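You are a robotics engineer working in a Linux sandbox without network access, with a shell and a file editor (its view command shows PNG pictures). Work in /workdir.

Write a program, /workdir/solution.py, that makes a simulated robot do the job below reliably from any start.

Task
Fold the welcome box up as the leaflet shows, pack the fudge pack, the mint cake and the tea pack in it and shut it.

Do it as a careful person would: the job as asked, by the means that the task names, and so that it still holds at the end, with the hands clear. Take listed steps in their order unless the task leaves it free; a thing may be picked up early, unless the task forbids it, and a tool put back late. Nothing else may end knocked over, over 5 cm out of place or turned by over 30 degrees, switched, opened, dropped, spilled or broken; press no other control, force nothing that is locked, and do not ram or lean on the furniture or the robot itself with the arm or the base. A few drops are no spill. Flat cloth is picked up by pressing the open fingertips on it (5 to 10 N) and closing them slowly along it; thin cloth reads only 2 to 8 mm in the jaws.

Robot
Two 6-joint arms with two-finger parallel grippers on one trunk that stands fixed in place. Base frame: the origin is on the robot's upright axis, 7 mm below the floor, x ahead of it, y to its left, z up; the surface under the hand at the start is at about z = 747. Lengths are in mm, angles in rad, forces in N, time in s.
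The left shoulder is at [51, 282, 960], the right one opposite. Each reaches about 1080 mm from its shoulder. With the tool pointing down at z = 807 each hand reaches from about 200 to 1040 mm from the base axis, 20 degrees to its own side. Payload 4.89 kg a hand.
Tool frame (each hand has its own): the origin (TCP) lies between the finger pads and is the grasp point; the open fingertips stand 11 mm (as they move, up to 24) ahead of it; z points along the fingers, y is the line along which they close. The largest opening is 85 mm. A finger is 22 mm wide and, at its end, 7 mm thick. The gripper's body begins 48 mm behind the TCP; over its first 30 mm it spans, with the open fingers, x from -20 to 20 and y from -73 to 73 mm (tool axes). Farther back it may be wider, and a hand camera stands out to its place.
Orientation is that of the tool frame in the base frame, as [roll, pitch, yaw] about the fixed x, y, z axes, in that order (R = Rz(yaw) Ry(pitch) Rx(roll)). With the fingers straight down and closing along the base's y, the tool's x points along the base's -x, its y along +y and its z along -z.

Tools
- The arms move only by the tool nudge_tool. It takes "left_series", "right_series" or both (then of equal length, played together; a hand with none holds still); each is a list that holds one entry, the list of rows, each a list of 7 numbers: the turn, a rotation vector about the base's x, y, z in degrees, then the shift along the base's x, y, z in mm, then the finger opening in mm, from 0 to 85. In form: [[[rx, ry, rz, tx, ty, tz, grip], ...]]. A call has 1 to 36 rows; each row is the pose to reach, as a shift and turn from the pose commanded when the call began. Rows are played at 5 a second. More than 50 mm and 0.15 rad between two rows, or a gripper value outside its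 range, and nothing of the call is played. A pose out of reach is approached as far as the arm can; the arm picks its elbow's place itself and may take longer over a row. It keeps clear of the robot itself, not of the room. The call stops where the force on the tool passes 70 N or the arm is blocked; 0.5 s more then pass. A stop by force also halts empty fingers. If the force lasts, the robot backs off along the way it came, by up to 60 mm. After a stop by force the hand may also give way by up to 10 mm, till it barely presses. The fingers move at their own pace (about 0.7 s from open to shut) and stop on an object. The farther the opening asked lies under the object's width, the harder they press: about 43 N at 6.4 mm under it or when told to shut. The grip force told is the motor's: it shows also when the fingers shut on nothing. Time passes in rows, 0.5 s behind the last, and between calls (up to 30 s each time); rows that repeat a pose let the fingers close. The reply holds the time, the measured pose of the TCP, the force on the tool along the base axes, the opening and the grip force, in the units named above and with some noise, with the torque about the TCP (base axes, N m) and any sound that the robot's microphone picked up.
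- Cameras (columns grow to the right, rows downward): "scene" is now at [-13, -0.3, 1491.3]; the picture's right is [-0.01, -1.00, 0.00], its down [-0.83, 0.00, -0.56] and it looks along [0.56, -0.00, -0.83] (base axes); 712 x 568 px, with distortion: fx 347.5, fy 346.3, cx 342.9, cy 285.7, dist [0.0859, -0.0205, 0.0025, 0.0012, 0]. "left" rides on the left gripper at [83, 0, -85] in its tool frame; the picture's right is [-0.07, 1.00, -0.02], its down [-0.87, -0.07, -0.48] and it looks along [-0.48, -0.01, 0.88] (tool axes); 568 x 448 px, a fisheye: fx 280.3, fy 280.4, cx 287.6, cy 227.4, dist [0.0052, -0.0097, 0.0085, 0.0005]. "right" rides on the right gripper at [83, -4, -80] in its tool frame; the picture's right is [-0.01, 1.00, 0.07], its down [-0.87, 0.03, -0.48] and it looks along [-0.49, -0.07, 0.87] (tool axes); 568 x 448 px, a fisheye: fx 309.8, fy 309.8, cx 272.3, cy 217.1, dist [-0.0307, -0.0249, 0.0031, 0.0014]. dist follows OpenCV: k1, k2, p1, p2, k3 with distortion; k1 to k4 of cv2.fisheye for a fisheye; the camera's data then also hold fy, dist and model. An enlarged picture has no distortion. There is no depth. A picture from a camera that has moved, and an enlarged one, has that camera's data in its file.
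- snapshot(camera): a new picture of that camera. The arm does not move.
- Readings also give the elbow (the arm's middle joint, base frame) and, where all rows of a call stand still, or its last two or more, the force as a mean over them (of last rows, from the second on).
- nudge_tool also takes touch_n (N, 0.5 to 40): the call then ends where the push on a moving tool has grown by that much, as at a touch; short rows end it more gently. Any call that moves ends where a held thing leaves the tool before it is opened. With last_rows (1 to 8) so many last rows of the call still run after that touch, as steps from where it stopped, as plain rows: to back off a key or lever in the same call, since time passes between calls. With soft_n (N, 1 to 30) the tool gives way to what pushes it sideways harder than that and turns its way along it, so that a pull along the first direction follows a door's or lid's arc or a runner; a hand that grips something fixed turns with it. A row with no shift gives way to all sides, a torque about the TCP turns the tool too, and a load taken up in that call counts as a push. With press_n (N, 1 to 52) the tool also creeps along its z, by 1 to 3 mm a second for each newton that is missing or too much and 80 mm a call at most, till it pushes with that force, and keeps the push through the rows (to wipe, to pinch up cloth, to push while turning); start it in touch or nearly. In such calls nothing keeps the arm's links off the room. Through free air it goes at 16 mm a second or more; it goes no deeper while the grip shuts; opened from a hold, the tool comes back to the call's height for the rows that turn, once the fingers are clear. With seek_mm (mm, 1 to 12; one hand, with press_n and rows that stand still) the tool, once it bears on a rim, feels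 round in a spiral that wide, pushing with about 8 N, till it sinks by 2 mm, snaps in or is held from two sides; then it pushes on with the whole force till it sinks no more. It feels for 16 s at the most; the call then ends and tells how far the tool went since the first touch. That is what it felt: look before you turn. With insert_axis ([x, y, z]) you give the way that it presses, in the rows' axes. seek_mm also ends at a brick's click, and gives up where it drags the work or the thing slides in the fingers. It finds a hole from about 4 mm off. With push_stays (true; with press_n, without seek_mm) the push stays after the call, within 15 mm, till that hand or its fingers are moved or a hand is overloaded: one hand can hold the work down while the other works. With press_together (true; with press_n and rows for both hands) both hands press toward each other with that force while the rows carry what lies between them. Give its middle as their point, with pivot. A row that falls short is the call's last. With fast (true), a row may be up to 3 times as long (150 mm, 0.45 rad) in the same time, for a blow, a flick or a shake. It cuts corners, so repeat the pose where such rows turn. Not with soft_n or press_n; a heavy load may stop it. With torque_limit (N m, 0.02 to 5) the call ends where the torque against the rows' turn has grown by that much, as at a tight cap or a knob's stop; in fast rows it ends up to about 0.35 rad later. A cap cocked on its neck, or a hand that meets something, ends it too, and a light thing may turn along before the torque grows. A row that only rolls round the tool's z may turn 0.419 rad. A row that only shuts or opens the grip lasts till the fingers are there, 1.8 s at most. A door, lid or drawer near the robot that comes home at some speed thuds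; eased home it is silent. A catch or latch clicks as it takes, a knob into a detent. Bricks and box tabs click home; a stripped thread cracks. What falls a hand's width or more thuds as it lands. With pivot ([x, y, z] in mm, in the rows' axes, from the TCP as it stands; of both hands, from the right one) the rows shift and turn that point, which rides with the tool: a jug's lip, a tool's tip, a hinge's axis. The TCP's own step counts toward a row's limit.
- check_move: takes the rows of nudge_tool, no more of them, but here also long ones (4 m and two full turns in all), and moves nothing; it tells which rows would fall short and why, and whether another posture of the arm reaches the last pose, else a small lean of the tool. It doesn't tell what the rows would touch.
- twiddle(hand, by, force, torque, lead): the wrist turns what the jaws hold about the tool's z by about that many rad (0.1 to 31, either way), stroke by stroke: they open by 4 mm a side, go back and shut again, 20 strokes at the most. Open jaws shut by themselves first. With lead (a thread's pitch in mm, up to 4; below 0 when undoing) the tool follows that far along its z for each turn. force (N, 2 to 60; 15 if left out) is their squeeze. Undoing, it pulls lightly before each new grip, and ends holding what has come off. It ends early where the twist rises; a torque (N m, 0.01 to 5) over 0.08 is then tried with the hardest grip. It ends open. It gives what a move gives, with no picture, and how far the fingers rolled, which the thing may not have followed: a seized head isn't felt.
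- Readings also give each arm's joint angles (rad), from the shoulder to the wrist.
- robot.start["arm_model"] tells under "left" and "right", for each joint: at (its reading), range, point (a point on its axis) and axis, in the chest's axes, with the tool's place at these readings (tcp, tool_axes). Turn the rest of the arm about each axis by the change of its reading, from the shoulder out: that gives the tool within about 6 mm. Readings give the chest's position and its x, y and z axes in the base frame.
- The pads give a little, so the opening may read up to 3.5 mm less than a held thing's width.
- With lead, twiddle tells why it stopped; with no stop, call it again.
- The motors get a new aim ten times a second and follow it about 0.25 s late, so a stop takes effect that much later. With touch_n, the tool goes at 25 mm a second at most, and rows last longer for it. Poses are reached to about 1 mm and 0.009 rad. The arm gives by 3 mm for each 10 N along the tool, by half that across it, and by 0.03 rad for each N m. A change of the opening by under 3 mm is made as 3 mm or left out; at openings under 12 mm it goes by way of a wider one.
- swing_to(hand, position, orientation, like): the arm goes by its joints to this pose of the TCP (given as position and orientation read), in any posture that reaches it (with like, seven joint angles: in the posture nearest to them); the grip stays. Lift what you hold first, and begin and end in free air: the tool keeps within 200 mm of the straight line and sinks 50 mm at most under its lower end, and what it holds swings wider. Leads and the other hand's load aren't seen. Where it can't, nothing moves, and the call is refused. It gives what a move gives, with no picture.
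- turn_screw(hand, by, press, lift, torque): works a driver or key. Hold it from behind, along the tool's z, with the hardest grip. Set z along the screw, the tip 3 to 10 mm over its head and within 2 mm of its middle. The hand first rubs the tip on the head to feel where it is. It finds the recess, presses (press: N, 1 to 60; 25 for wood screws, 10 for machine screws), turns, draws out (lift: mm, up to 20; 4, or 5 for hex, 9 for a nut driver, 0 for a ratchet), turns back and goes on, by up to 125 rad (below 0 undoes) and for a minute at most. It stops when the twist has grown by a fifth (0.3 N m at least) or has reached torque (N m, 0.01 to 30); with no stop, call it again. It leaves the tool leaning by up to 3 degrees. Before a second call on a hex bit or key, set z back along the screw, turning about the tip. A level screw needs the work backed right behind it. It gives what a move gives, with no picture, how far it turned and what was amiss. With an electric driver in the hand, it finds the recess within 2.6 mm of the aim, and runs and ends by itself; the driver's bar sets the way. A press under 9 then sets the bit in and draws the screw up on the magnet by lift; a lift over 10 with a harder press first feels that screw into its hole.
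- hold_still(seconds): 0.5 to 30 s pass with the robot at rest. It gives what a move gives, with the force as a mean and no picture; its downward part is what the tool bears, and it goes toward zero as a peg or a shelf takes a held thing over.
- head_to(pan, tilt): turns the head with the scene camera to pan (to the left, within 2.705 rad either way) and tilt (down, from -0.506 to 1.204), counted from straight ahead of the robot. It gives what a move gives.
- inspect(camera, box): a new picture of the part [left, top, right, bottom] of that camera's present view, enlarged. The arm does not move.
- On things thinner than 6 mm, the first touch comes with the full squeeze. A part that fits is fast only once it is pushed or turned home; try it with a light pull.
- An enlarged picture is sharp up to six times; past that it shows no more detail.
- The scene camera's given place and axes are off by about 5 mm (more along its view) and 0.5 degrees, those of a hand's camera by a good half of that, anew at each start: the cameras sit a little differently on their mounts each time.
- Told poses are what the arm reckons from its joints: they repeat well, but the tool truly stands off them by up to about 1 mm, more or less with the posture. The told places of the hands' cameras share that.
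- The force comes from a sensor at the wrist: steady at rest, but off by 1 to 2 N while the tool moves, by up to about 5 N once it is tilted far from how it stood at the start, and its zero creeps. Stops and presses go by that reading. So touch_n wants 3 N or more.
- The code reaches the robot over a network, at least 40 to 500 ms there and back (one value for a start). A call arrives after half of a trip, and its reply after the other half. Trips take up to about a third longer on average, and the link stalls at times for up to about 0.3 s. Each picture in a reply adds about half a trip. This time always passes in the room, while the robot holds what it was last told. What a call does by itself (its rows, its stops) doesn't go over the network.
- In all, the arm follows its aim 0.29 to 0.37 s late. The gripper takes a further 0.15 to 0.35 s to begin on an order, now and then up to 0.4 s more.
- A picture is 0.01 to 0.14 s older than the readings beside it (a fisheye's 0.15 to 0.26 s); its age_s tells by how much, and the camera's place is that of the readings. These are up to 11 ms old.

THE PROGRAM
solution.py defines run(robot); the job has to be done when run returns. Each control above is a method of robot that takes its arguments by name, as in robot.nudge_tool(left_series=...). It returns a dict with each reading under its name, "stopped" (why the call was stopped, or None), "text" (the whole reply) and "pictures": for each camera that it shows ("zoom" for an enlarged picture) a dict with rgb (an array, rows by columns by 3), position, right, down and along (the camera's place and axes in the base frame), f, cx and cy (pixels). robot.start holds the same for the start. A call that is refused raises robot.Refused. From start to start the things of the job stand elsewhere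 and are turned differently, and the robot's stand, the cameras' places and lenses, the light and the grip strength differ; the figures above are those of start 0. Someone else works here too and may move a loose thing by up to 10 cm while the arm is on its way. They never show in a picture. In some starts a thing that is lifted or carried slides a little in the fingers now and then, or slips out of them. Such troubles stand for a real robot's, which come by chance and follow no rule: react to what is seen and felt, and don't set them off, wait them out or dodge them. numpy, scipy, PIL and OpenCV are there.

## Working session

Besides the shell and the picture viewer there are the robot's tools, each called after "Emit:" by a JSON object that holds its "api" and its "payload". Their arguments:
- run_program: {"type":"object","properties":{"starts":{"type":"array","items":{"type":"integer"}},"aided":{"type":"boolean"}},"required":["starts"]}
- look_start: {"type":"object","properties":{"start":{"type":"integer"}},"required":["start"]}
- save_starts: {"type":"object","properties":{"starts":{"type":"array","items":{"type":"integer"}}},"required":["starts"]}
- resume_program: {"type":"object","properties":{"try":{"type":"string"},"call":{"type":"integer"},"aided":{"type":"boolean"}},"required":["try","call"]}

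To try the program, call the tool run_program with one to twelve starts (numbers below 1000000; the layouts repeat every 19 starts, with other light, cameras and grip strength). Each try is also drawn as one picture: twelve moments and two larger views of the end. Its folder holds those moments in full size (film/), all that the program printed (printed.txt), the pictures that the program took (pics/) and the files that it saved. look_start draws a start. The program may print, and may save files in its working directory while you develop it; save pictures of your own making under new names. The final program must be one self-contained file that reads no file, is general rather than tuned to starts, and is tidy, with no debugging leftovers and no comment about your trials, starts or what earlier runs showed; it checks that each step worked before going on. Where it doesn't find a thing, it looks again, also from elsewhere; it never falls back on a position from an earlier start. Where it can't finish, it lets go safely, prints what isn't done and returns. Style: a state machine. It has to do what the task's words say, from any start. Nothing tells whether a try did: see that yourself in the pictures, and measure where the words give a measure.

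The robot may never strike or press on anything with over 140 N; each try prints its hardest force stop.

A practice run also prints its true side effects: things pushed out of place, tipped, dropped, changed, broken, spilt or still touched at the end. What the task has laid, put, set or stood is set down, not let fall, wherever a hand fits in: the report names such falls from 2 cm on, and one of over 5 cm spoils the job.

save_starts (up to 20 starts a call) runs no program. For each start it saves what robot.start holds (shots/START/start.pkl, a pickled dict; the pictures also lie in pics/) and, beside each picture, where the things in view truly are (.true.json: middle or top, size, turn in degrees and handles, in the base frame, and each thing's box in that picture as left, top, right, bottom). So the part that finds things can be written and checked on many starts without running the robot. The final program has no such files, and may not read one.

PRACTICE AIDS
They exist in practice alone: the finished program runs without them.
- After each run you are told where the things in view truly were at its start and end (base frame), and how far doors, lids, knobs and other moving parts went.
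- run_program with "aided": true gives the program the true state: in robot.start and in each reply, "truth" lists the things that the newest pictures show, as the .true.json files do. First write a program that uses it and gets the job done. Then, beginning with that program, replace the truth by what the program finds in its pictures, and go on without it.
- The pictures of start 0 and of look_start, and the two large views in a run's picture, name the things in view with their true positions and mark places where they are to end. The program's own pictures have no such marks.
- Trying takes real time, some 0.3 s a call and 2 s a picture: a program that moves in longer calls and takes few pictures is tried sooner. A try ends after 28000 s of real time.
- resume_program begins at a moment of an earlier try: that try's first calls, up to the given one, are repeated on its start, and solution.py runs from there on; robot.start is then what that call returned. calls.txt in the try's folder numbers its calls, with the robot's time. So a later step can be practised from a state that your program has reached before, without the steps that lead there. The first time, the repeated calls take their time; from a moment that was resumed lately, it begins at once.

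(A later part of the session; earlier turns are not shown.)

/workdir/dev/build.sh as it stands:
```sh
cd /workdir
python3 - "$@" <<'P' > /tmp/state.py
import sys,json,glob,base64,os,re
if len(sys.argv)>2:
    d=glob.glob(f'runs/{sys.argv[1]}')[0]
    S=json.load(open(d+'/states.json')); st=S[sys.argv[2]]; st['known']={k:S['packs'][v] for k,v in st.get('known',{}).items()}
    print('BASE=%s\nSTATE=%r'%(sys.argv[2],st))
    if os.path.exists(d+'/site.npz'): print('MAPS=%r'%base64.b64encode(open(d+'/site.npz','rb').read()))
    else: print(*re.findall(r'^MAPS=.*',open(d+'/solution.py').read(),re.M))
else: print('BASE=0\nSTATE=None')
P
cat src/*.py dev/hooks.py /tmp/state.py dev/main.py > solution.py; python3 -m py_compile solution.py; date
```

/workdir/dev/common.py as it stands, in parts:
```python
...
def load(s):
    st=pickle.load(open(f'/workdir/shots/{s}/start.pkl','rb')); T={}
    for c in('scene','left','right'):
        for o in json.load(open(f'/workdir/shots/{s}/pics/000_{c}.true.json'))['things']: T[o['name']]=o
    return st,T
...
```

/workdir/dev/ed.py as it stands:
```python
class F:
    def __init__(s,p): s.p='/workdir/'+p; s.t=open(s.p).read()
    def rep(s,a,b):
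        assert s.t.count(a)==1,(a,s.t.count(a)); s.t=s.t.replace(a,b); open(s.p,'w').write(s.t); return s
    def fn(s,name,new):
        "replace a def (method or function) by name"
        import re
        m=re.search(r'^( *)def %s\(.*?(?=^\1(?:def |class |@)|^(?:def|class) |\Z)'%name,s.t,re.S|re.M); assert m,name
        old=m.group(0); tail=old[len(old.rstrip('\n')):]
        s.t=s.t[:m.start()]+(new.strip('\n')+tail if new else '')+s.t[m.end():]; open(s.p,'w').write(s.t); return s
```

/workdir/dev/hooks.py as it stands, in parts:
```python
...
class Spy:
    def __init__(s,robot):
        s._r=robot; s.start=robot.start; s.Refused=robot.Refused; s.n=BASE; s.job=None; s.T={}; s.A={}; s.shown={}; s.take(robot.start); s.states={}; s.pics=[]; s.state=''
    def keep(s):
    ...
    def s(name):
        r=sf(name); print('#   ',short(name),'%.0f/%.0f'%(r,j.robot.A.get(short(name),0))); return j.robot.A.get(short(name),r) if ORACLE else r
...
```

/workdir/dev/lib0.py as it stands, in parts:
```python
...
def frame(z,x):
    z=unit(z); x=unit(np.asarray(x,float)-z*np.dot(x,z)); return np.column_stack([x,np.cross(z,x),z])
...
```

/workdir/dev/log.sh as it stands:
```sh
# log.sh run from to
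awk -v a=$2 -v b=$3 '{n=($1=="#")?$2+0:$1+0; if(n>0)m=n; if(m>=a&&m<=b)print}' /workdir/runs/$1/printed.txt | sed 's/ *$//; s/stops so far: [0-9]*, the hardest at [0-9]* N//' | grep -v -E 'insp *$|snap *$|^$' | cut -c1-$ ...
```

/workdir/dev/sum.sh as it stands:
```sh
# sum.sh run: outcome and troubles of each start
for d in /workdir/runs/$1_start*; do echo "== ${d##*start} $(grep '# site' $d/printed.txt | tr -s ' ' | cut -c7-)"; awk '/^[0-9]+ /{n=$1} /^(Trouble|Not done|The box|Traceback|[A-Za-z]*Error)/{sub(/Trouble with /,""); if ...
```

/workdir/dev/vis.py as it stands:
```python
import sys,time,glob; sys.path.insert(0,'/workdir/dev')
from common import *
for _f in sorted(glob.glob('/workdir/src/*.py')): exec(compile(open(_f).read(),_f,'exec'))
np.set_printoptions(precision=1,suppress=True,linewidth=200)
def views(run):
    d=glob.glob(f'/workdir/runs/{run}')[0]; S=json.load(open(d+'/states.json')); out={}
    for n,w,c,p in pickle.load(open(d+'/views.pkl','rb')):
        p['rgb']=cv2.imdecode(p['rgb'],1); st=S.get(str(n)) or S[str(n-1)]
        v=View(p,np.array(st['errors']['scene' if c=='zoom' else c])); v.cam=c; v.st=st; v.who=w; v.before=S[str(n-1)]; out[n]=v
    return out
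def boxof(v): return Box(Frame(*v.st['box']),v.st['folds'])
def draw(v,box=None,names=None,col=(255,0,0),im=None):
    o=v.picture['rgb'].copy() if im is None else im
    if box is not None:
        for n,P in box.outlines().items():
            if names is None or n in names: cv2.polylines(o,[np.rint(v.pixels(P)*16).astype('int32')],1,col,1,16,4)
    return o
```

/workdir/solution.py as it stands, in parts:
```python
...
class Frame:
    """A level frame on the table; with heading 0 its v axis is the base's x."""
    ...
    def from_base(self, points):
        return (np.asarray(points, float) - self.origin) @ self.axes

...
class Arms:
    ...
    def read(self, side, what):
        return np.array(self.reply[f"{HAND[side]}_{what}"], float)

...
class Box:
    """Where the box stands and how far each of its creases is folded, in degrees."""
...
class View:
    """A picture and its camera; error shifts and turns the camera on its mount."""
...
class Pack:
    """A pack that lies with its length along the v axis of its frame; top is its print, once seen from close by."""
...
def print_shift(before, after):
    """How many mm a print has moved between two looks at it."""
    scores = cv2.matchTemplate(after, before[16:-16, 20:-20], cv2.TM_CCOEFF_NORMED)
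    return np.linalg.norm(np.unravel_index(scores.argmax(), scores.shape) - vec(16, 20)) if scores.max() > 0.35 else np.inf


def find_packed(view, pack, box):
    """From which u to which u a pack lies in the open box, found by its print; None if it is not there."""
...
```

Emit:
{"api": "run_program", "payload": {"starts": [25,27,20,22], "aided": true}}

```text
start 25: the program crashed; ended at 74 s after 32 calls; force stops 0; side effects: ww tea is still touched; picture: runs/070_start25/film.png
truly, at the start (base frame, mm): welcome box middle [674.0, -28.0, 735.0], turned -80.0 degrees; fudge pack middle [649.0, 383.0, 745.0], turned 165.0 degrees; welcome box inside top [678.0, -27.0, 736.0], turned -80.0 degrees; mint cake middle [577.0, -336.0, 742.0], turned 143.0 degrees; tea pack middle [883.0, -224.0, 746.0], turned -167.0 degrees; welcome box left inner wall middle [638.0, 173.0, 735.0], turned to 0.0 degrees (shut 90.0, open 0.0); welcome box left wall top middle [644.0, 139.0, 735.0], turned to 0.0 degrees (shut 90.0, open 0.0); welcome box right front ear middle [604.0, -171.0, 735.0], turned to -0.0 degrees (shut 90.0, open 0.0); welcome box left outer wall middle [650.0, 105.0, 735.0], turned to 0.0 degrees (shut 90.0, open 0.0); welcome box left back ear middle [744.0, 115.0, 735.0], turned to 0.0 degrees (shut 90.0, open 0.0); welcome box right wall top middle [704.0, -195.0, 735.0], turned to 0.0 degrees (shut 90.0, open 0.0); welcome box right outer wall middle [698.0, -161.0, 735.0], turned to 0.0 degrees (shut 90.0, open 0.0); welcome box right inner wall middle [710.0, -229.0, 735.0], turned to 0.0 degrees (shut 90.0, open 0.0); welcome box left front ear middle [559.0, 82.0, 735.0], turned to -0.0 degrees (shut 90.0, open 0.0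); welcome box front wall middle [580.0, -45.0, 735.0], turned to 0.0 degrees (shut 90.0, open 0.0); welcome box left lid wing middle [842.0, 119.0, 735.0], turned to 0.0 degrees (shut 90.0, open 0.0)
truly, at the end (base frame, mm): welcome box middle [674.0, -28.0, 735.0], turned -80.0 degrees; fudge pack middle [649.0, 383.0, 745.0], turned 165.0 degrees; welcome box inside top [678.0, -27.0, 736.0], turned -80.0 degrees; mint cake middle [577.0, -336.0, 742.0], turned 143.0 degrees; tea pack middle [883.0, -224.0, 746.0], turned -167.0 degrees; welcome box right lid wing middle [882.0, -108.0, 735.0], turned to 0.0 degrees (shut 90.0, open 0.0); welcome box right back ear middle [789.0, -138.0, 735.0], turned to 0.0 degrees (shut 90.0, open 0.0); welcome box right inner wall middle [710.0, -229.0, 735.0], turned to -0.0 degrees (shut 90.0, open 0.0); welcome box right wall top middle [704.0, -195.0, 735.0], turned to -0.0 degrees (shut 90.0, open 0.0); welcome box right outer wall middle [698.0, -161.0, 735.0], turned to 0.0 degrees (shut 90.0, open 0.0); welcome box lid middle [861.0, 5.0, 735.0], turned to 0.0 degrees (shut 90.0, open 0.0); welcome box back wall middle [768.0, -11.0, 735.0], turned to -0.0 degrees (shut 90.0, open 0.0); welcome box tuck flap middle [949.0, 21.0, 735.0], turned to 0.0 degrees (shut 90.0, open 0.0); welcome box right front ear middle [604.0, -171.0, 735.0], turned to 0.0 degrees (shut 90.0, open 0.0); box leaflet middle [1089.0, 17.0, 866.0], turned -89.0 degrees; welcome box left lid wing middle [842.0, 119.0, 735.0], turned to 0.0 degrees (shut 90.0, open 0.0)
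truly, parts that move: welcome box left inner wall turns from 90 (shut) to 0 (open) degrees: 0 at the start, 0 to 0 on the way, -0 at the end; welcome box left wall top turns from 90 (shut) to 0 (open) degrees: 0 at the start, 0 to 0 on the way, -0 at the end; welcome box right front ear turns from 90 (shut) to 0 (open) degrees: -0 at the start, -0 to -0 on the way, 0 at the end; welcome box left outer wall turns from 90 (shut) to 0 (open) degrees: 0 at the start, 0 to 0 on the way, 0 at the end; welcome box left back ear turns from 90 (shut) to 0 (open) degrees: 0 at the start, 0 to 0 on the way, 0 at the end; welcome box right wall top turns from 90 (shut) to 0 (open) degrees: 0 at the start, 0 to 0 on the way, -0 at the end; welcome box right outer wall turns from 90 (shut) to 0 (open) degrees: 0 at the start, 0 to 0 on the way, 0 at the end; welcome box right inner wall turns from 90 (shut) to 0 (open) degrees: 0 at the start, 0 to 0 on the way, -0 at the end
                                                                                                                                                                                                                           ~~~~~~~^^^
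  File "solution.py", line 1797, in store
    s.states.setdefault('packs',{}).setdefault(str(id(p)),[[float(x) for x in(p.length,p.width,p.height)],base64.b64encode(np.int8(p.top*100).tobytes()).decode()]); s.held=getattr(s,'held',[])+[p]; return str(id(p))
                                                                                                                                                                            ~~~~~~~~~~~~~~~~~~~~^~~~
TypeError: unsupported operand type(s) for +: 'function' and 'list'

Traceback (most recent call last):
  File "solution.py", line 1885, in run
    spy.keep(); json.dump(spy.states,open('states.json','w')); pickle.dump([(n,w,c,{**p,'rgb':cv2.imencode('.png',np.asarray(p['rgb']))[1]}) for n,w,c,p in spy.pics],open('views.pkl','wb'))
    ~~~~~~~~^^
  File "solution.py", line 1795, in keep
    s.states[s.n]=dict(aim={k:v.tolist() for k,v in j.arms.aim.items()},box=j.box and fr(j.box.frame),folds=j.box and {k:float(v) for k,v in j.box.folds.items()},errors={k:v.tolist() for k,v in j.eyes.errors.items()},state=s.state,known={k:s.store(p) for k,p in j.eyes.known.items()},carrying=j.arms.carrying,site=j.site and [j.site.lead,fr(j.site.flat),fr(j.site.erect)],A=dict(s.A),T={k:v for k,v in s.T.items() if 'now' not in v})
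                                                                                                                                                                                                                                                ~~~~~~~^^^
  File "solution.py", line 1797, in store
    s.states.setdefault('packs',{}).setdefault(str(id(p)),[[float(x) for x in(p.length,p.width,p.height)],base64.b64encode(np.int8(p.top*100).tobytes()).decode()]); s.held=getattr(s,'held',[])+[p]; return str(id(p))
                                                                                                                                                                            ~~~~~~~~~~~~~~~~~~~~^~~~
TypeError: unsupported operand type(s) for +: 'function' and 'list'

start 27: the program crashed; ended at 67 s after 36 calls; force stops 0; side effects: ww mint is still touched; picture: runs/070_start27/film.png
truly, at the start (base frame, mm): welcome box middle [564.0, -35.0, 747.0], turned -58.0 degrees; fudge pack middle [603.0, -300.0, 756.0], turned -82.0 degrees; welcome box inside top [568.0, -33.0, 748.0], turned -58.0 degrees; mint cake middle [853.0, -109.0, 753.0], turned -80.0 degrees; tea pack middle [516.0, 328.0, 757.0], turned 30.0 degrees; welcome box left lid wing middle [664.0, 165.0, 747.0], turned to 0.0 degrees (shut 90.0, open 0.0); welcome box left back ear middle [575.0, 124.0, 747.0], turned to 0.0 degrees (shut 90.0, open 0.0); welcome box left wall top middle [473.0, 109.0, 747.0], turned to 0.0 degrees (shut 90.0, open 0.0); welcome box left inner wall middle [455.0, 138.0, 747.0], turned to 0.0 degrees (shut 90.0, open 0.0); welcome box left outer wall middle [492.0, 79.0, 747.0], turned to 0.0 degrees (shut 90.0, open 0.0); welcome box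 lid middle [724.0, 66.0, 747.0], turned to -0.0 degrees (shut 90.0, open 0.0); welcome box back wall middle [645.0, 16.0, 747.0], turned to -0.0 degrees (shut 90.0, open 0.0); welcome box right inner wall middle [673.0, -207.0, 747.0], turned to 0.0 degrees (shut 90.0, open 0.0); welcome box tuck flap middle [801.0, 115.0, 747.0], turned to -0.0 degrees (shut 90.0, open 0.0); welcome box right front ear middle [553.0, -194.0, 747.0], turned to -0.0 degrees (shut 90.0, open 0.0); welcome box right wall top middle [655.0, -178.0, 747.0], turned to 0.0 degrees (shut 90.0, open 0.0)
truly, at the end (base frame, mm): welcome box middle [564.0, -35.0, 747.0], turned -58.0 degrees; fudge pack middle [603.0, -300.0, 756.0], turned -82.0 degrees; welcome box inside top [568.0, -33.0, 748.0], turned -58.0 degrees; mint cake middle [825.0, -191.0, 754.0], turned -80.0 degrees; tea pack middle [516.0, 328.0, 757.0], turned 30.0 degrees; welcome box right back ear middle [713.0, -93.0, 747.0], turned to 0.0 degrees (shut 90.0, open 0.0); welcome box right inner wall middle [673.0, -207.0, 747.0], turned to -0.0 degrees (shut 90.0, open 0.0); welcome box right lid wing middle [787.0, -31.0, 747.0], turned to 0.0 degrees (shut 90.0, open 0.0); welcome box right wall top middle [655.0, -178.0, 747.0], turned to -0.0 degrees (shut 90.0, open 0.0); welcome box right outer wall middle [636.0, -149.0, 747.0], turned to 0.0 degrees (shut 90.0, open 0.0); welcome box right front ear middle [553.0, -194.0, 747.0], turned to 0.0 degrees (shut 90.0, open 0.0); welcome box back wall middle [645.0, 16.0, 747.0], turned to -0.0 degrees (shut 90.0, open 0.0); welcome box lid middle [724.0, 66.0, 747.0], turned to 0.0 degrees (shut 90.0, open 0.0); welcome box tuck flap middle [801.0, 115.0, 747.0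], turned to 0.0 degrees (shut 90.0, open 0.0); welcome box front wall middle [484.0, -86.0, 747.0], turned to 0.0 degrees (shut 90.0, open 0.0); box leaflet middle [992.0, 129.0, 878.0], turned -82.0 degrees
truly, parts that move: welcome box left lid wing turns from 90 (shut) to 0 (open) degrees: 0 at the start, 0 to 0 on the way, 0 at the end; welcome box left back ear turns from 90 (shut) to 0 (open) degrees: 0 at the start, 0 to 0 on the way, 0 at the end; welcome box left wall top turns from 90 (shut) to 0 (open) degrees: 0 at the start, 0 to 0 on the way, -0 at the end; welcome box left inner wall turns from 90 (shut) to 0 (open) degrees: 0 at the start, 0 to 0 on the way, -0 at the end; welcome box left outer wall turns from 90 (shut) to 0 (open) degrees: 0 at the start, 0 to 0 on the way, 0 at the end; welcome box lid turns from 90 (shut) to 0 (open) degrees: -0 at the start, -0 to -0 on the way, 0 at the end; welcome box back wall turns from 90 (shut) to 0 (open) degrees: -0 at the start, -0 to -0 on the way, -0 at the end; welcome box right inner wall turns from 90 (shut) to 0 (open) degrees: 0 at the start, 0 to 0 on the way, -0 at the end
                                                                                                                                                                                                                           ~~~~~~~^^^
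  File "solution.py", line 1797, in store
    s.states.setdefault('packs',{}).setdefault(str(id(p)),[[float(x) for x in(p.length,p.width,p.height)],base64.b64encode(np.int8(p.top*100).tobytes()).decode()]); s.held=getattr(s,'held',[])+[p]; return str(id(p))
                                                                                                                                                                            ~~~~~~~~~~~~~~~~~~~~^~~~
TypeError: unsupported operand type(s) for +: 'function' and 'list'

Traceback (most recent call last):
  File "solution.py", line 1885, in run
    spy.keep(); json.dump(spy.states,open('states.json','w')); pickle.dump([(n,w,c,{**p,'rgb':cv2.imencode('.png',np.asarray(p['rgb']))[1]}) for n,w,c,p in spy.pics],open('views.pkl','wb'))
    ~~~~~~~~^^
  File "solution.py", line 1795, in keep
    s.states[s.n]=dict(aim={k:v.tolist() for k,v in j.arms.aim.items()},box=j.box and fr(j.box.frame),folds=j.box and {k:float(v) for k,v in j.box.folds.items()},errors={k:v.tolist() for k,v in j.eyes.errors.items()},state=s.state,known={k:s.store(p) for k,p in j.eyes.known.items()},carrying=j.arms.carrying,site=j.site and [j.site.lead,fr(j.site.flat),fr(j.site.erect)],A=dict(s.A),T={k:v for k,v in s.T.items() if 'now' not in v})
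                                                                                                                                                                                                                                                ~~~~~~~^^^
  File "solution.py", line 1797, in store
    s.states.setdefault('packs',{}).setdefault(str(id(p)),[[float(x) for x in(p.length,p.width,p.height)],base64.b64encode(np.int8(p.top*100).tobytes()).decode()]); s.held=getattr(s,'held',[])+[p]; return str(id(p))
                                                                                                                                                                            ~~~~~~~~~~~~~~~~~~~~^~~~
TypeError: unsupported operand type(s) for +: 'function' and 'list'

start 20: the program crashed; ended at 62 s after 30 calls; force stops 0; side effects: ww tea is still touched; picture: runs/070_start20/film.png
truly, at the start (base frame, mm): welcome box middle [415.0, 42.0, 741.0], turned -80.0 degrees; fudge pack middle [425.0, 425.0, 750.0], turned -46.0 degrees; welcome box inside top [419.0, 43.0, 743.0], turned -80.0 degrees; mint cake middle [370.0, -319.0, 749.0], turned 92.0 degrees; tea pack middle [563.0, -183.0, 752.0], turned -88.0 degrees; welcome box left lid wing middle [583.0, 189.0, 741.0], turned to 0.0 degrees (shut 90.0, open 0.0); box leaflet middle [837.0, 58.0, 873.0], turned -88.0 degrees; welcome box tuck flap middle [690.0, 91.0, 741.0], turned to -0.0 degrees (shut 90.0, open 0.0); welcome box lid middle [601.0, 75.0, 741.0], turned to -0.0 degrees (shut 90.0, open 0.0); welcome box left back ear middle [485.0, 185.0, 741.0], turned to 0.0 degrees (shut 90.0, open 0.0); welcome box right inner wall middle [450.0, -159.0, 741.0], turned to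 0.0 degrees (shut 90.0, open 0.0); welcome box right back ear middle [530.0, -68.0, 741.0], turned to 0.0 degrees (shut 90.0, open 0.0); welcome box right lid wing middle [623.0, -39.0, 741.0], turned to 0.0 degrees (shut 90.0, open 0.0); welcome box back wall middle [509.0, 59.0, 741.0], turned to -0.0 degrees (shut 90.0, open 0.0); welcome box right wall top middle [444.0, -125.0, 741.0], turned to 0.0 degrees (shut 90.0, open 0.0); welcome box right outer wall middle [438.0, -91.0, 741.0], turned to 0.0 degrees (shut 90.0, open 0.0)
truly, at the end (base frame, mm): welcome box middle [415.0, 42.0, 741.0], turned -80.0 degrees; fudge pack middle [425.0, 425.0, 750.0], turned -46.0 degrees; welcome box inside top [419.0, 43.0, 743.0], turned -80.0 degrees; mint cake middle [370.0, -319.0, 749.0], turned 92.0 degrees; tea pack middle [564.0, -182.0, 752.0], turned -88.0 degrees; welcome box right back ear middle [530.0, -68.0, 742.0], turned to 0.0 degrees (shut 90.0, open 0.0); welcome box right inner wall middle [450.0, -159.0, 742.0], turned to -0.0 degrees (shut 90.0, open 0.0); welcome box right wall top middle [444.0, -125.0, 742.0], turned to -0.0 degrees (shut 90.0, open 0.0); welcome box right lid wing middle [623.0, -39.0, 741.0], turned to 0.0 degrees (shut 90.0, open 0.0); welcome box right outer wall middle [438.0, -91.0, 742.0], turned to 0.0 degrees (shut 90.0, open 0.0); welcome box right front ear middle [344.0, -101.0, 742.0], turned to 0.0 degrees (shut 90.0, open 0.0); welcome box back wall middle [509.0, 59.0, 741.0], turned to -0.0 degrees (shut 90.0, open 0.0); welcome box lid middle [601.0, 75.0, 741.0], turned to -0.0 degrees (shut 90.0, open 0.0); welcome box tuck flap middle [690.0, 91.0, 741.0], turned to 0.0 degrees (shut 90.0, open 0.0);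 welcome box front wall middle [321.0, 26.0, 742.0], turned to 0.0 degrees (shut 90.0, open 0.0); box leaflet middle [837.0, 58.0, 873.0], turned -88.0 degrees
truly, parts that move: welcome box left lid wing turns from 90 (shut) to 0 (open) degrees: 0 at the start, 0 to 0 on the way, 0 at the end; welcome box tuck flap turns from 90 (shut) to 0 (open) degrees: -0 at the start, -0 to -0 on the way, 0 at the end; welcome box lid turns from 90 (shut) to 0 (open) degrees: -0 at the start, -0 to -0 on the way, -0 at the end; welcome box left back ear turns from 90 (shut) to 0 (open) degrees: 0 at the start, 0 to 0 on the way, 0 at the end; welcome box right inner wall turns from 90 (shut) to 0 (open) degrees: 0 at the start, 0 to 0 on the way, -0 at the end; welcome box right back ear turns from 90 (shut) to 0 (open) degrees: 0 at the start, 0 to 0 on the way, 0 at the end; welcome box right lid wing turns from 90 (shut) to 0 (open) degrees: 0 at the start, 0 to 0 on the way, 0 at the end; welcome box back wall turns from 90 (shut) to 0 (open) degrees: -0 at the start, -0 to -0 on the way, -0 at the end
                                                                                                                                                                                                                           ~~~~~~~^^^
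  File "solution.py", line 1797, in store
    s.states.setdefault('packs',{}).setdefault(str(id(p)),[[float(x) for x in(p.length,p.width,p.height)],base64.b64encode(np.int8(p.top*100).tobytes()).decode()]); s.held=getattr(s,'held',[])+[p]; return str(id(p))
                                                                                                                                                                            ~~~~~~~~~~~~~~~~~~~~^~~~
TypeError: unsupported operand type(s) for +: 'function' and 'list'

Traceback (most recent call last):
  File "solution.py", line 1885, in run
    spy.keep(); json.dump(spy.states,open('states.json','w')); pickle.dump([(n,w,c,{**p,'rgb':cv2.imencode('.png',np.asarray(p['rgb']))[1]}) for n,w,c,p in spy.pics],open('views.pkl','wb'))
    ~~~~~~~~^^
  File "solution.py", line 1795, in keep
    s.states[s.n]=dict(aim={k:v.tolist() for k,v in j.arms.aim.items()},box=j.box and fr(j.box.frame),folds=j.box and {k:float(v) for k,v in j.box.folds.items()},errors={k:v.tolist() for k,v in j.eyes.errors.items()},state=s.state,known={k:s.store(p) for k,p in j.eyes.known.items()},carrying=j.arms.carrying,site=j.site and [j.site.lead,fr(j.site.flat),fr(j.site.erect)],A=dict(s.A),T={k:v for k,v in s.T.items() if 'now' not in v})
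                                                                                                                                                                                                                                                ~~~~~~~^^^
  File "solution.py", line 1797, in store
    s.states.setdefault('packs',{}).setdefault(str(id(p)),[[float(x) for x in(p.length,p.width,p.height)],base64.b64encode(np.int8(p.top*100).tobytes()).decode()]); s.held=getattr(s,'held',[])+[p]; return str(id(p))
                                                                                                                                                                            ~~~~~~~~~~~~~~~~~~~~^~~~
TypeError: unsupported operand type(s) for +: 'function' and 'list'

start 22: the program crashed; ended at 94 s after 50 calls; force stops 0; side effects: ww tea is still touched; picture: runs/070_start22/film.png
truly, at the start (base frame, mm): welcome box middle [462.0, 45.0, 739.0], turned -87.0 degrees; fudge pack middle [561.0, -283.0, 749.0], turned -162.0 degrees; welcome box inside top [466.0, 45.0, 741.0], turned -87.0 degrees; mint cake middle [542.0, 441.0, 745.0], turned 154.0 degrees; tea pack middle [738.0, -156.0, 750.0], turned 84.0 degrees; welcome box left lid wing middle [646.0, 171.0, 739.0], turned to 0.0 degrees (shut 90.0, open 0.0); welcome box right inner wall middle [474.0, -159.0, 739.0], turned to 0.0 degrees (shut 90.0, open 0.0); welcome box left back ear middle [548.0, 179.0, 739.0], turned to 0.0 degrees (shut 90.0, open 0.0); welcome box right wall top middle [472.0, -125.0, 739.0], turned to 0.0 degrees (shut 90.0, open 0.0); welcome box right back ear middle [564.0, -78.0, 739.0], turned to 0.0 degrees (shut 90.0, open 0.0); welcome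 box left inner wall middle [450.0, 249.0, 739.0], turned to 0.0 degrees (shut 90.0, open 0.0); welcome box right outer wall middle [470.0, -90.0, 739.0], turned to 0.0 degrees (shut 90.0, open 0.0); welcome box left wall top middle [452.0, 214.0, 739.0], turned to 0.0 degrees (shut 90.0, open 0.0); welcome box right lid wing middle [659.0, -59.0, 739.0], turned to 0.0 degrees (shut 90.0, open 0.0); welcome box left outer wall middle [454.0, 180.0, 739.0], turned to 0.0 degrees (shut 90.0, open 0.0); welcome box right front ear middle [375.0, -89.0, 739.0], turned to -0.0 degrees (shut 90.0, open 0.0)
truly, at the end (base frame, mm): welcome box middle [462.0, 45.0, 739.0], turned -87.0 degrees; fudge pack middle [561.0, -283.0, 749.0], turned -162.0 degrees; welcome box inside top [466.0, 45.0, 741.0], turned -87.0 degrees; mint cake middle [542.0, 441.0, 745.0], turned 154.0 degrees; tea pack middle [737.0, -156.0, 751.0], turned 84.0 degrees; welcome box right lid wing middle [659.0, -59.0, 739.0], turned to 0.0 degrees (shut 90.0, open 0.0); welcome box right back ear middle [564.0, -78.0, 739.0], turned to 0.0 degrees (shut 90.0, open 0.0); welcome box tuck flap middle [741.0, 61.0, 739.0], turned to 0.0 degrees (shut 90.0, open 0.0); welcome box lid middle [651.0, 56.0, 739.0], turned to 0.0 degrees (shut 90.0, open 0.0); welcome box right inner wall middle [474.0, -159.0, 739.0], turned to -0.0 degrees (shut 90.0, open 0.0); welcome box right wall top middle [472.0, -125.0, 739.0], turned to -0.0 degrees (shut 90.0, open 0.0); welcome box back wall middle [557.0, 50.0, 739.0], turned to -0.0 degrees (shut 90.0, open 0.0); welcome box right outer wall middle [470.0, -90.0, 739.0], turned to 0.0 degrees (shut 90.0, open 0.0); welcome box left lid wing middle [646.0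, 171.0, 739.0], turned to 0.0 degrees (shut 90.0, open 0.0); box leaflet middle [942.0, 121.0, 871.0], turned -86.0 degrees; welcome box left inner wall middle [450.0, 249.0, 739.0], turned to -0.0 degrees (shut 90.0, open 0.0)
truly, parts that move: welcome box left lid wing turns from 90 (shut) to 0 (open) degrees: 0 at the start, 0 to 0 on the way, 0 at the end; welcome box right inner wall turns from 90 (shut) to 0 (open) degrees: 0 at the start, 0 to 0 on the way, -0 at the end; welcome box left back ear turns from 90 (shut) to 0 (open) degrees: 0 at the start, 0 to 0 on the way, 0 at the end; welcome box right wall top turns from 90 (shut) to 0 (open) degrees: 0 at the start, 0 to 0 on the way, -0 at the end; welcome box right back ear turns from 90 (shut) to 0 (open) degrees: 0 at the start, 0 to 0 on the way, 0 at the end; welcome box left inner wall turns from 90 (shut) to 0 (open) degrees: 0 at the start, 0 to 0 on the way, -0 at the end; welcome box right outer wall turns from 90 (shut) to 0 (open) degrees: 0 at the start, 0 to 0 on the way, 0 at the end; welcome box left wall top turns from 90 (shut) to 0 (open) degrees: 0 at the start, 0 to 0 on the way, -0 at the end
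                                                                                                                                                                                                                           ~~~~~~~^^^
  File "solution.py", line 1797, in store
    s.states.setdefault('packs',{}).setdefault(str(id(p)),[[float(x) for x in(p.length,p.width,p.height)],base64.b64encode(np.int8(p.top*100).tobytes()).decode()]); s.held=getattr(s,'held',[])+[p]; return str(id(p))
                                                                                                                                                                            ~~~~~~~~~~~~~~~~~~~~^~~~
TypeError: unsupported operand type(s) for +: 'function' and 'list'

Traceback (most recent call last):
  File "solution.py", line 1885, in run
    spy.keep(); json.dump(spy.states,open('states.json','w')); pickle.dump([(n,w,c,{**p,'rgb':cv2.imencode('.png',np.asarray(p['rgb']))[1]}) for n,w,c,p in spy.pics],open('views.pkl','wb'))
    ~~~~~~~~^^
  File "solution.py", line 1795, in keep
    s.states[s.n]=dict(aim={k:v.tolist() for k,v in j.arms.aim.items()},box=j.box and fr(j.box.frame),folds=j.box and {k:float(v) for k,v in j.box.folds.items()},errors={k:v.tolist() for k,v in j.eyes.errors.items()},state=s.state,known={k:s.store(p) for k,p in j.eyes.known.items()},carrying=j.arms.carrying,site=j.site and [j.site.lead,fr(j.site.flat),fr(j.site.erect)],A=dict(s.A),T={k:v for k,v in s.T.items() if 'now' not in v})
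                                                                                                                                                                                                                                                ~~~~~~~^^^
  File "solution.py", line 1797, in store
    s.states.setdefault('packs',{}).setdefault(str(id(p)),[[float(x) for x in(p.length,p.width,p.height)],base64.b64encode(np.int8(p.top*100).tobytes()).decode()]); s.held=getattr(s,'held',[])+[p]; return str(id(p))
                                                                                                                                                                            ~~~~~~~~~~~~~~~~~~~~^~~~
TypeError: unsupported operand type(s) for +: 'function' and 'list'
```

```bash
cd /workdir && python3 - <<'E'
exec(open('dev/ed.py').read())
F('dev/hooks.py').rep("s.held=getattr(s,'held',[])+[p]; ","s.held.add(p); ").rep("s.pics=[]; ","s.pics=[]; s.held=set(); ")
E
sh dev/build.sh; cat dev/replay.py | head -30; python3 -m pyflakes solution.py 2>&1 | head -3; cat > /tmp/p.py <<'E'
exec(open('/workdir/dev/vis.py').read())
D=pickle.load(open('/tmp/in.pkl','rb'))
tag,p,e,b,f,T,P=[d for d in D if len(d[6])==3][-1]
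p['rgb']=cv2.imdecode(p['rgb'],1); v=View(p,np.array(e)); box=Box(Frame(*b),f)
for k in P:
    pk=Pack(k,None,P[k][0],1); pk.top=P[k][1]; print(k,find_packed(v,pk,box),box.frame.from_base(T[k]['centre']))
print(print_shift(pk.top,pk.top))
E
python3 /tmp/p.py
```

```text
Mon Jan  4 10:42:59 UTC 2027
"replay.py run_glob [state...]: runs each state's looking offline on the recorded pictures"
exec(open('/workdir/dev/vis.py').read())
SH={'left ':'L','right ':'R','front':'F','back':'B',' ear':'e'}
def short(n):
    for a,b in SH.items(): n=n.replace(a,b)
    return n
class Act(Exception): pass
class E:
    def close_up(s,b): return s.v
    def snapshot(s): s.wided=True; return s.v
class H:
    def __getattr__(s,n): raise Act(n)
Job.hands=H()
def table_of(V):
    v=[v for v in V.values() if v.before['state']=='choose_site'][0]; b=boxof(v)
    return Table(v,b,[p for n in PACKS if (p:=find_pack(v,n,Grid((190, -680), (1100, 680), 2.5),b))])
if __name__=='__main__':
  for d in sorted(glob.glob('/workdir/runs/'+sys.argv[1])):
    r=d.split('/')[-1]; V=views(r); T=table_of(V)
    for n,v in V.items():
        st=v.before
        if v.cam!='zoom' or v.who!='look' or n-1 in V and V[n-1].who=='look' or (sys.argv[2:] and st['state'] not in sys.argv[2:]): continue
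        v.table=T; j=Job.__new__(Job); j.eyes=E(); j.eyes.v=v; j.eyes.wided=False; j.arms=E(); j.arms.reply=1; j.view_taken_after=None; j.acts_left=3; j.box=Box(Frame(*st['box']),st['folds']); j.widths=st.get('widths')
        j.site=E(); j.site.lead=st['site'][0]; j.site.flat,j.site.erect=[Frame(*f) for f in st['site'][1:]]; j.site.track=lambda *a:[j.site.flat]
        def no(*a): raise Act('act')
        j.may_act=no
        try: out=getattr(j,st['state'])()
        except (Act,StepFailed) as e: out=str(e)
        t=st['T'].get('welcome box'); e=j.box.frame.from_base(t['centre'])[:2] if t else np.zeros(2)
        print(r[:3]+'/'+r[9:],n,st['state'],'->',out,'W'*j.eyes.wided,'a%.2f'%v.agreement(j.box),e if np.abs(e).max()>1.5 else '',*['%s%.0f/%.0f'%(short(k),x,st['A'][short(k)]) for k,x in j.box.folds.items() if short(k) in st['A'] and abs(x-st['A'][short(k)])>(14 if 'ear' in k else 6)])
python3.13: No module named pyflakes
tea pack [-28.3  26.3] [-1.6 -1.5 14.9]
fudge pack [-90.2 -37.8] [-64.6   1.5  13.9]
mint cake [38.9 87.1] [63.4  4.6 10.9]
0.0
```

Emit:
{"api": "run_program", "payload": {"starts": [25,27], "aided": true}}

```text
start 25: the program ran to its end; ended at 878 s after 341 calls; force stops 0; side effects: none; picture: runs/071_start25/film.png
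truly, at the start (base frame, mm): welcome box middle [674.0, -28.0, 735.0], turned -80.0 degrees; fudge pack middle [649.0, 383.0, 745.0], turned 165.0 degrees; welcome box inside top [678.0, -27.0, 736.0], turned -80.0 degrees; mint cake middle [577.0, -336.0, 742.0], turned 143.0 degrees; tea pack middle [883.0, -224.0, 746.0], turned -167.0 degrees; welcome box left inner wall middle [638.0, 173.0, 735.0], turned to 0.0 degrees (shut 90.0, open 0.0); welcome box left wall top middle [644.0, 139.0, 735.0], turned to 0.0 degrees (shut 90.0, open 0.0); welcome box right front ear middle [604.0, -171.0, 735.0], turned to -0.0 degrees (shut 90.0, open 0.0); welcome box left outer wall middle [650.0, 105.0, 735.0], turned to 0.0 degrees (shut 90.0, open 0.0); welcome box left back ear middle [744.0, 115.0, 735.0], turned to 0.0 degrees (shut 90.0, open 0.0); welcome box right wall top middle [704.0, -195.0, 735.0], turned to 0.0 degrees (shut 90.0, open 0.0); welcome box right outer wall middle [698.0, -161.0, 735.0], turned to 0.0 degrees (shut 90.0, open 0.0); welcome box right inner wall middle [710.0, -229.0, 735.0], turned to 0.0 degrees (shut 90.0, open 0.0); welcome box left front ear middle [559.0, 82.0, 735.0], turned to -0.0 degrees (shut 90.0, open 0.0); welcome box front wall middle [580.0, -45.0, 735.0], turned to 0.0 degrees (shut 90.0, open 0.0); welcome box left lid wing middle [842.0, 119.0, 735.0], turned to 0.0 degrees (shut 90.0, open 0.0)
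truly, at the end (base frame, mm): welcome box middle [650.0, -20.0, 735.0], turned -107.0 degrees; fudge pack middle [671.0, 43.0, 748.0], turned 163.0 degrees; mint cake middle [631.0, -80.0, 745.0], turned 164.0 degrees; welcome box right wall top middle [621.0, -116.0, 798.0], turned to 84.0 degrees (shut 90.0, open 0.0); welcome box right front ear middle [587.0, -106.0, 765.0], turned to 89.6 degrees (shut 90.0, open 0.0); welcome box right outer wall middle [620.0, -120.0, 766.0], turned to 89.6 degrees (shut 90.0, open 0.0)
truly, parts that move: welcome box left inner wall turns from 90 (shut) to 0 (open) degrees: 0 at the start, 0 to 109.1 on the way, 95.8 at the end; welcome box left wall top turns from 90 (shut) to 0 (open) degrees: 0 at the start, -0.1 to 99.3 on the way, 83.5 at the end; welcome box right front ear turns from 90 (shut) to 0 (open) degrees: -0 at the start, -39.9 to 163 on the way, 89.6 at the end; welcome box left outer wall turns from 90 (shut) to 0 (open) degrees: 0 at the start, 0 to 90.4 on the way, 89.6 at the end; welcome box left back ear turns from 90 (shut) to 0 (open) degrees: 0 at the start, -27.8 to 160.4 on the way, 89.6 at the end; welcome box right wall top turns from 90 (shut) to 0 (open) degrees: 0 at the start, 0 to 98.2 on the way, 84 at the end; welcome box right outer wall turns from 90 (shut) to 0 (open) degrees: 0 at the start, 0 to 90.2 on the way, 89.6 at the end; welcome box right inner wall turns from 90 (shut) to 0 (open) degrees: 0 at the start, 0 to 109 on the way, 95.3 at the end

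start 27: the program ran to its end; ended at 793 s after 355 calls; force stops 0; side effects: none; picture: runs/071_start27/film.png
truly, at the start (base frame, mm): welcome box middle [564.0, -35.0, 747.0], turned -58.0 degrees; fudge pack middle [603.0, -300.0, 756.0], turned -82.0 degrees; welcome box inside top [568.0, -33.0, 748.0], turned -58.0 degrees; mint cake middle [853.0, -109.0, 753.0], turned -80.0 degrees; tea pack middle [516.0, 328.0, 757.0], turned 30.0 degrees; welcome box left lid wing middle [664.0, 165.0, 747.0], turned to 0.0 degrees (shut 90.0, open 0.0); welcome box left back ear middle [575.0, 124.0, 747.0], turned to 0.0 degrees (shut 90.0, open 0.0); welcome box left wall top middle [473.0, 109.0, 747.0], turned to 0.0 degrees (shut 90.0, open 0.0); welcome box left inner wall middle [455.0, 138.0, 747.0], turned to 0.0 degrees (shut 90.0, open 0.0); welcome box left outer wall middle [492.0, 79.0, 747.0], turned to 0.0 degrees (shut 90.0, open 0.0); welcome box lid middle [724.0, 66.0, 747.0], turned to -0.0 degrees (shut 90.0, open 0.0); welcome box back wall middle [645.0, 16.0, 747.0], turned to -0.0 degrees (shut 90.0, open 0.0); welcome box right inner wall middle [673.0, -207.0, 747.0], turned to 0.0 degrees (shut 90.0, open 0.0); welcome box tuck flap middle [801.0, 115.0, 747.0], turned to -0.0 degrees (shut 90.0, open 0.0); welcome box right front ear middle [553.0, -194.0, 747.0], turned to -0.0 degrees (shut 90.0, open 0.0); welcome box right wall top middle [655.0, -178.0, 747.0], turned to 0.0 degrees (shut 90.0, open 0.0)
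truly, at the end (base frame, mm): welcome box middle [574.0, 3.0, 747.0], turned -90.0 degrees; fudge pack middle [576.0, -65.0, 759.0], turned 1.0 degrees; welcome box inside top [578.0, 3.0, 748.0], turned -90.0 degrees; mint cake middle [576.0, 65.0, 756.0], turned -4.0 degrees; tea pack middle [576.0, 2.0, 760.0], turned 0.0 degrees; welcome box left wall top middle [573.0, 103.0, 810.0], turned to 85.4 degrees (shut 90.0, open 0.0); welcome box right wall top middle [574.0, -97.0, 810.0], turned to 86.6 degrees (shut 90.0, open 0.0); welcome box left front ear middle [538.0, 103.0, 778.0], turned to 89.6 degrees (shut 90.0, open 0.0); welcome box right front ear middle [539.0, -98.0, 778.0], turned to 89.6 degrees (shut 90.0, open 0.0); welcome box left outer wall middle [573.0, 106.0, 779.0], turned to 89.6 degrees (shut 90.0, open 0.0); welcome box left lid wing middle [573.0, 95.0, 785.0], turned to 89.0 degrees (shut 90.0, open 0.0); welcome box left inner wall middle [573.0, 99.0, 779.0], turned to 93.9 degrees (shut 90.0, open 0.0); welcome box right outer wall middle [574.0, -101.0, 779.0], turned to 89.6 degrees (shut 90.0, open 0.0); welcome box right lid wing middle [574.0, -90.0, 785.0], turned to 89.0 degrees (shut 90.0, open 0.0); welcome box right inner wall middle [574.0, -94.0, 779.0], turned to 92.7 degrees (shut 90.0, open 0.0)
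truly, parts that move: welcome box left lid wing turns from 90 (shut) to 0 (open) degrees: 0 at the start, -3.1 to 96.2 on the way, 89 at the end; welcome box left back ear turns from 90 (shut) to 0 (open) degrees: 0 at the start, -27.5 to 159.4 on the way, 89.6 at the end; welcome box left wall top turns from 90 (shut) to 0 (open) degrees: 0 at the start, 0 to 98.9 on the way, 85.4 at the end; welcome box left inner wall turns from 90 (shut) to 0 (open) degrees: 0 at the start, 0 to 104.5 on the way, 93.9 at the end; welcome box left outer wall turns from 90 (shut) to 0 (open) degrees: 0 at the start, 0 to 90.4 on the way, 89.6 at the end; welcome box lid turns from 90 (shut) to 0 (open) degrees: -0 at the start, -22.7 to 89.9 on the way, 89.9 at the end; welcome box back wall turns from 90 (shut) to 0 (open) degrees: -0 at the start, -0 to 147.4 on the way, 91.2 at the end; welcome box right inner wall turns from 90 (shut) to 0 (open) degrees: 0 at the start, 0 to 103.3 on the way, 92.7 at the end
```

```bash
cd /workdir && sh dev/sum.sh 071; cp -r src bak/src_071; grep -n "fill_box" runs/071_start27/printed.txt | cut -c1-60; sh dev/log.sh 071_start27 236 325 130 | grep -v -E 'chec|withdraw|bear_down'
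```

```text
== 25  1 [645. -40. 732.7] -12.0 [645. -20. 732.7] -15.0
  341 The box is folded, packed and shut.
== 27  1 [570. 20. 745.] 0.0 [570. 0. 745.] 0.0
  355 The box is folded, packed and shut.
264:# 234 fill_box 0.2s err(0.9,0.5,0.5) 0.4 a0.99 B90/88 Li
286:# 254 fill_box 0.3s err(1.0,0.9,0.5) 0.5 a0.98 Linner92/
298:# 264 fill_box 0.3s err(0.8,1.0,0.5) 0.5 a0.97 Linner92/
321:# 284 fill_box 0.3s err(0.8,1.0,0.5) 0.5 a0.98 Linner92/
334:# 294 fill_box 0.3s err(0.7,0.4,0.5) 0.4 a0.99 Linner92/
358:# 314 fill_box 0.3s err(0.6,0.9,0.5) 0.5 a0.97 Linner92/
238 548s line_up r(389,33,93.7) F(0,0,1) B=89
#    seen f 93x45 off 6.0 [ 1.8 -1.  11. ]
240 550s line_up r(340,28,33.7) F(-0,0,1)
#    print 1.4 [ 1.8 -1.   0.5] 0
242 552s take r(340,28,5.7) F(0,0,1)
243 554s squeeze r(341,28,5.1) F(0,0,0)
244 556s squeeze r(340,29,5.7) F(0,0,0) g44.0/9 f@605,-336,757,-84,t0
245 560s carry r(275,1,40.6) F(-1,-1,-1) g44.0/9 f@576,-271,792,1,t0
247 562s carry r(26,3,90.0) F(-0,-1,-1) g44.0/9 f@575,-22,841,1,t0
#    print 1.4 [-0.   0.2  1.5] 0
249 567s set_down r(26,3,7.7) F(-0,-0,1) g44.0/8 f@575,-22,759,1,t0
250 569s set_down r(26,2,7.1) F(-1,-0,0)
251 570s set_down r(26,2,47.1) F(-0,-1,-1)
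252 571s put_in_box r(26,-5,101.2) F(-0,-1,-0)
# 254 fill_box 0.3s err(1.0,0.9,0.5) 0.5 a0.98 Linner92/94
#    f [ 2.5 47.5] [26.   2.7 14. ]
255 580s approach l(-105,-10,100.4) F(0,1,-2) r(-16,3,99.5) F(-1,-1,-0)
256 582s approach l(-104,-10,83.2) F(0,1,-2) r(-15,3,59.8) F(-0,-1,0)
260 588s push_pack r(-15,1,10.4) F(-0,-0,0)
261 590s push_pack r(28,1,10.0) F(-1,-0,0) f@574,-59,759,0,t0
262 592s push_pack r(-0,1,94.9) F(-0,-1,-1)
# 264 fill_box 0.3s err(0.8,1.0,0.5) 0.5 a0.97 Linner92/94
#    f [39.5 84.5] [62.8  1.5 14. ]
268 603s line_up r(322,306,95.0) F(-1,0,0)
#    seen m 100x46 off 5.6 [ 1.2 -1.2  8. ]
270 604s line_up r(274,297,29.1) F(0,0,1)
#    print 1.4 [ 1.2 -1.2 -0. ] 0
272 606s take r(274,297,7.0) F(-0,0,1)
273 608s squeeze r(274,297,6.6) F(0,-0,1)
274 610s squeeze r(274,298,6.5) F(-1,0,1) g44.8/9
275 614s carry r(275,-1,41.9) F(-1,-0,-1) g44.8/9 m@572,-272,789,0,t0
277 617s carry r(-26,2,90.1) F(-0,-1,-0) g44.8/8 m@572,30,837,0,t0
#    print 2.2 [-0.2 -1.7 -0. ] 0
279 621s set_down r(-26,2,9.1) F(0,-1,1) g44.8/9 m@572,30,756,0,t0
280 623s set_down r(-26,2,9.1) F(-0,-0,0)
281 624s set_down r(-26,2,47.1) F(0,-1,-0)
282 625s put_in_box r(-26,-5,101.7) F(-1,-1,-0)
# 284 fill_box 0.3s err(0.8,1.0,0.5) 0.5 a0.98 Linner92/94
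#    m [-49.9  -4.1] [-26.2   0.2  11. ]
#    f [39.5 84.5] [62.8  1.4 14. ]
285 634s approach l(14,2,100.1) F(1,-0,-0) r(104,-10,99.8) F(0,0,1)
286 636s approach l(14,2,60.1) F(0,-0,-0) r(104,-11,82.3) F(0,-0,0)
290 642s push_pack l(14,2,10.3) F(0,-0,-0)
291 644s push_pack l(-27,1,10.6) F(1,-0,-1) m@575,65,756,-4,t0
292 646s push_pack l(-0,2,95.2) F(0,-0,-1)
# 294 fill_box 0.3s err(0.7,0.4,0.5) 0.4 a0.99 Linner92/94
#    m [-88.3 -35.7] [-61.2   3.   11. ]
#    f [38.5 83.5] [62.7  0.7 14. ]
298 654s line_up l(-351,-4,94.7) F(-1,-0,0)
#    seen t 69x54 off 1.0 [-0.9 -0.1 12. ]
300 656s line_up l(-324,-53,41.5) F(0,0,-0)
#    print 3.2 [-0.9 -0.1  1. ] 0
302 658s take l(-324,-53,12.4) F(0,-1,-0)
303 660s squeeze l(-325,-53,11.8) F(0,-0,-0)
304 662s squeeze l(-324,-53,12.4) F(0,-0,-0) g53.6/10
305 664s carry l(-275,0,47.4) F(0,-0,-1) g53.6/10 t@570,279,792,0,t0
307 667s carry l(1,1,95.8) F(0,-0,-0) g53.6/10 t@574,2,840,1,t0
#    print 2.2 [ 0.3 -0.7 -0. ] 0
309 672s set_down l(1,2,15.0) F(0,-1,-0) g53.6/11 t@575,2,760,1,t0
310 674s set_down l(2,2,14.8) F(1,-0,-0) f@575,-65,759,1,t0
311 674s set_down l(1,1,52.4) F(0,-0,-1)
312 676s put_in_box l(1,-5,106.6) F(0,-0,-1)
# 314 fill_box 0.3s err(0.6,0.9,0.5) 0.5 a0.97 Linner92/94
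#    m [-88.3 -35.7] [-61.3   3.4  11. ]
#    f [42.9 91.1] [68.7  2.3 14. ]
#    t [-25.3  29.3] [ 1.7  2.8 15. ]
# 314 crease_flap 0.3s err(0.7,0.9,0.5) 0.5 a0.98 Linner92/94
315 684s approach l(-104,-10,99.5) F(1,0,-2)
316 686s approach l(-104,-10,81.3) F(-0,0,-2)
320 692s travel r(9,66,210.2) F(-0,1,1)
321 694s crease_flap r(10,67,209.2) F(0,0,1) g3.2/29
322 698s crease_flap r(10,46,191.9) F(2,-5,-0) g2.8/28 flap=83 lid=0 w@574,3,747,1,t0
323 705s crease_flap hold
324 707s crease_flap r(10,51,203.3) F(1,-4,2) g3.2/28 flap=48
325 710s crease_flap r(10,10,239.2) F(0,-3,-1)
```

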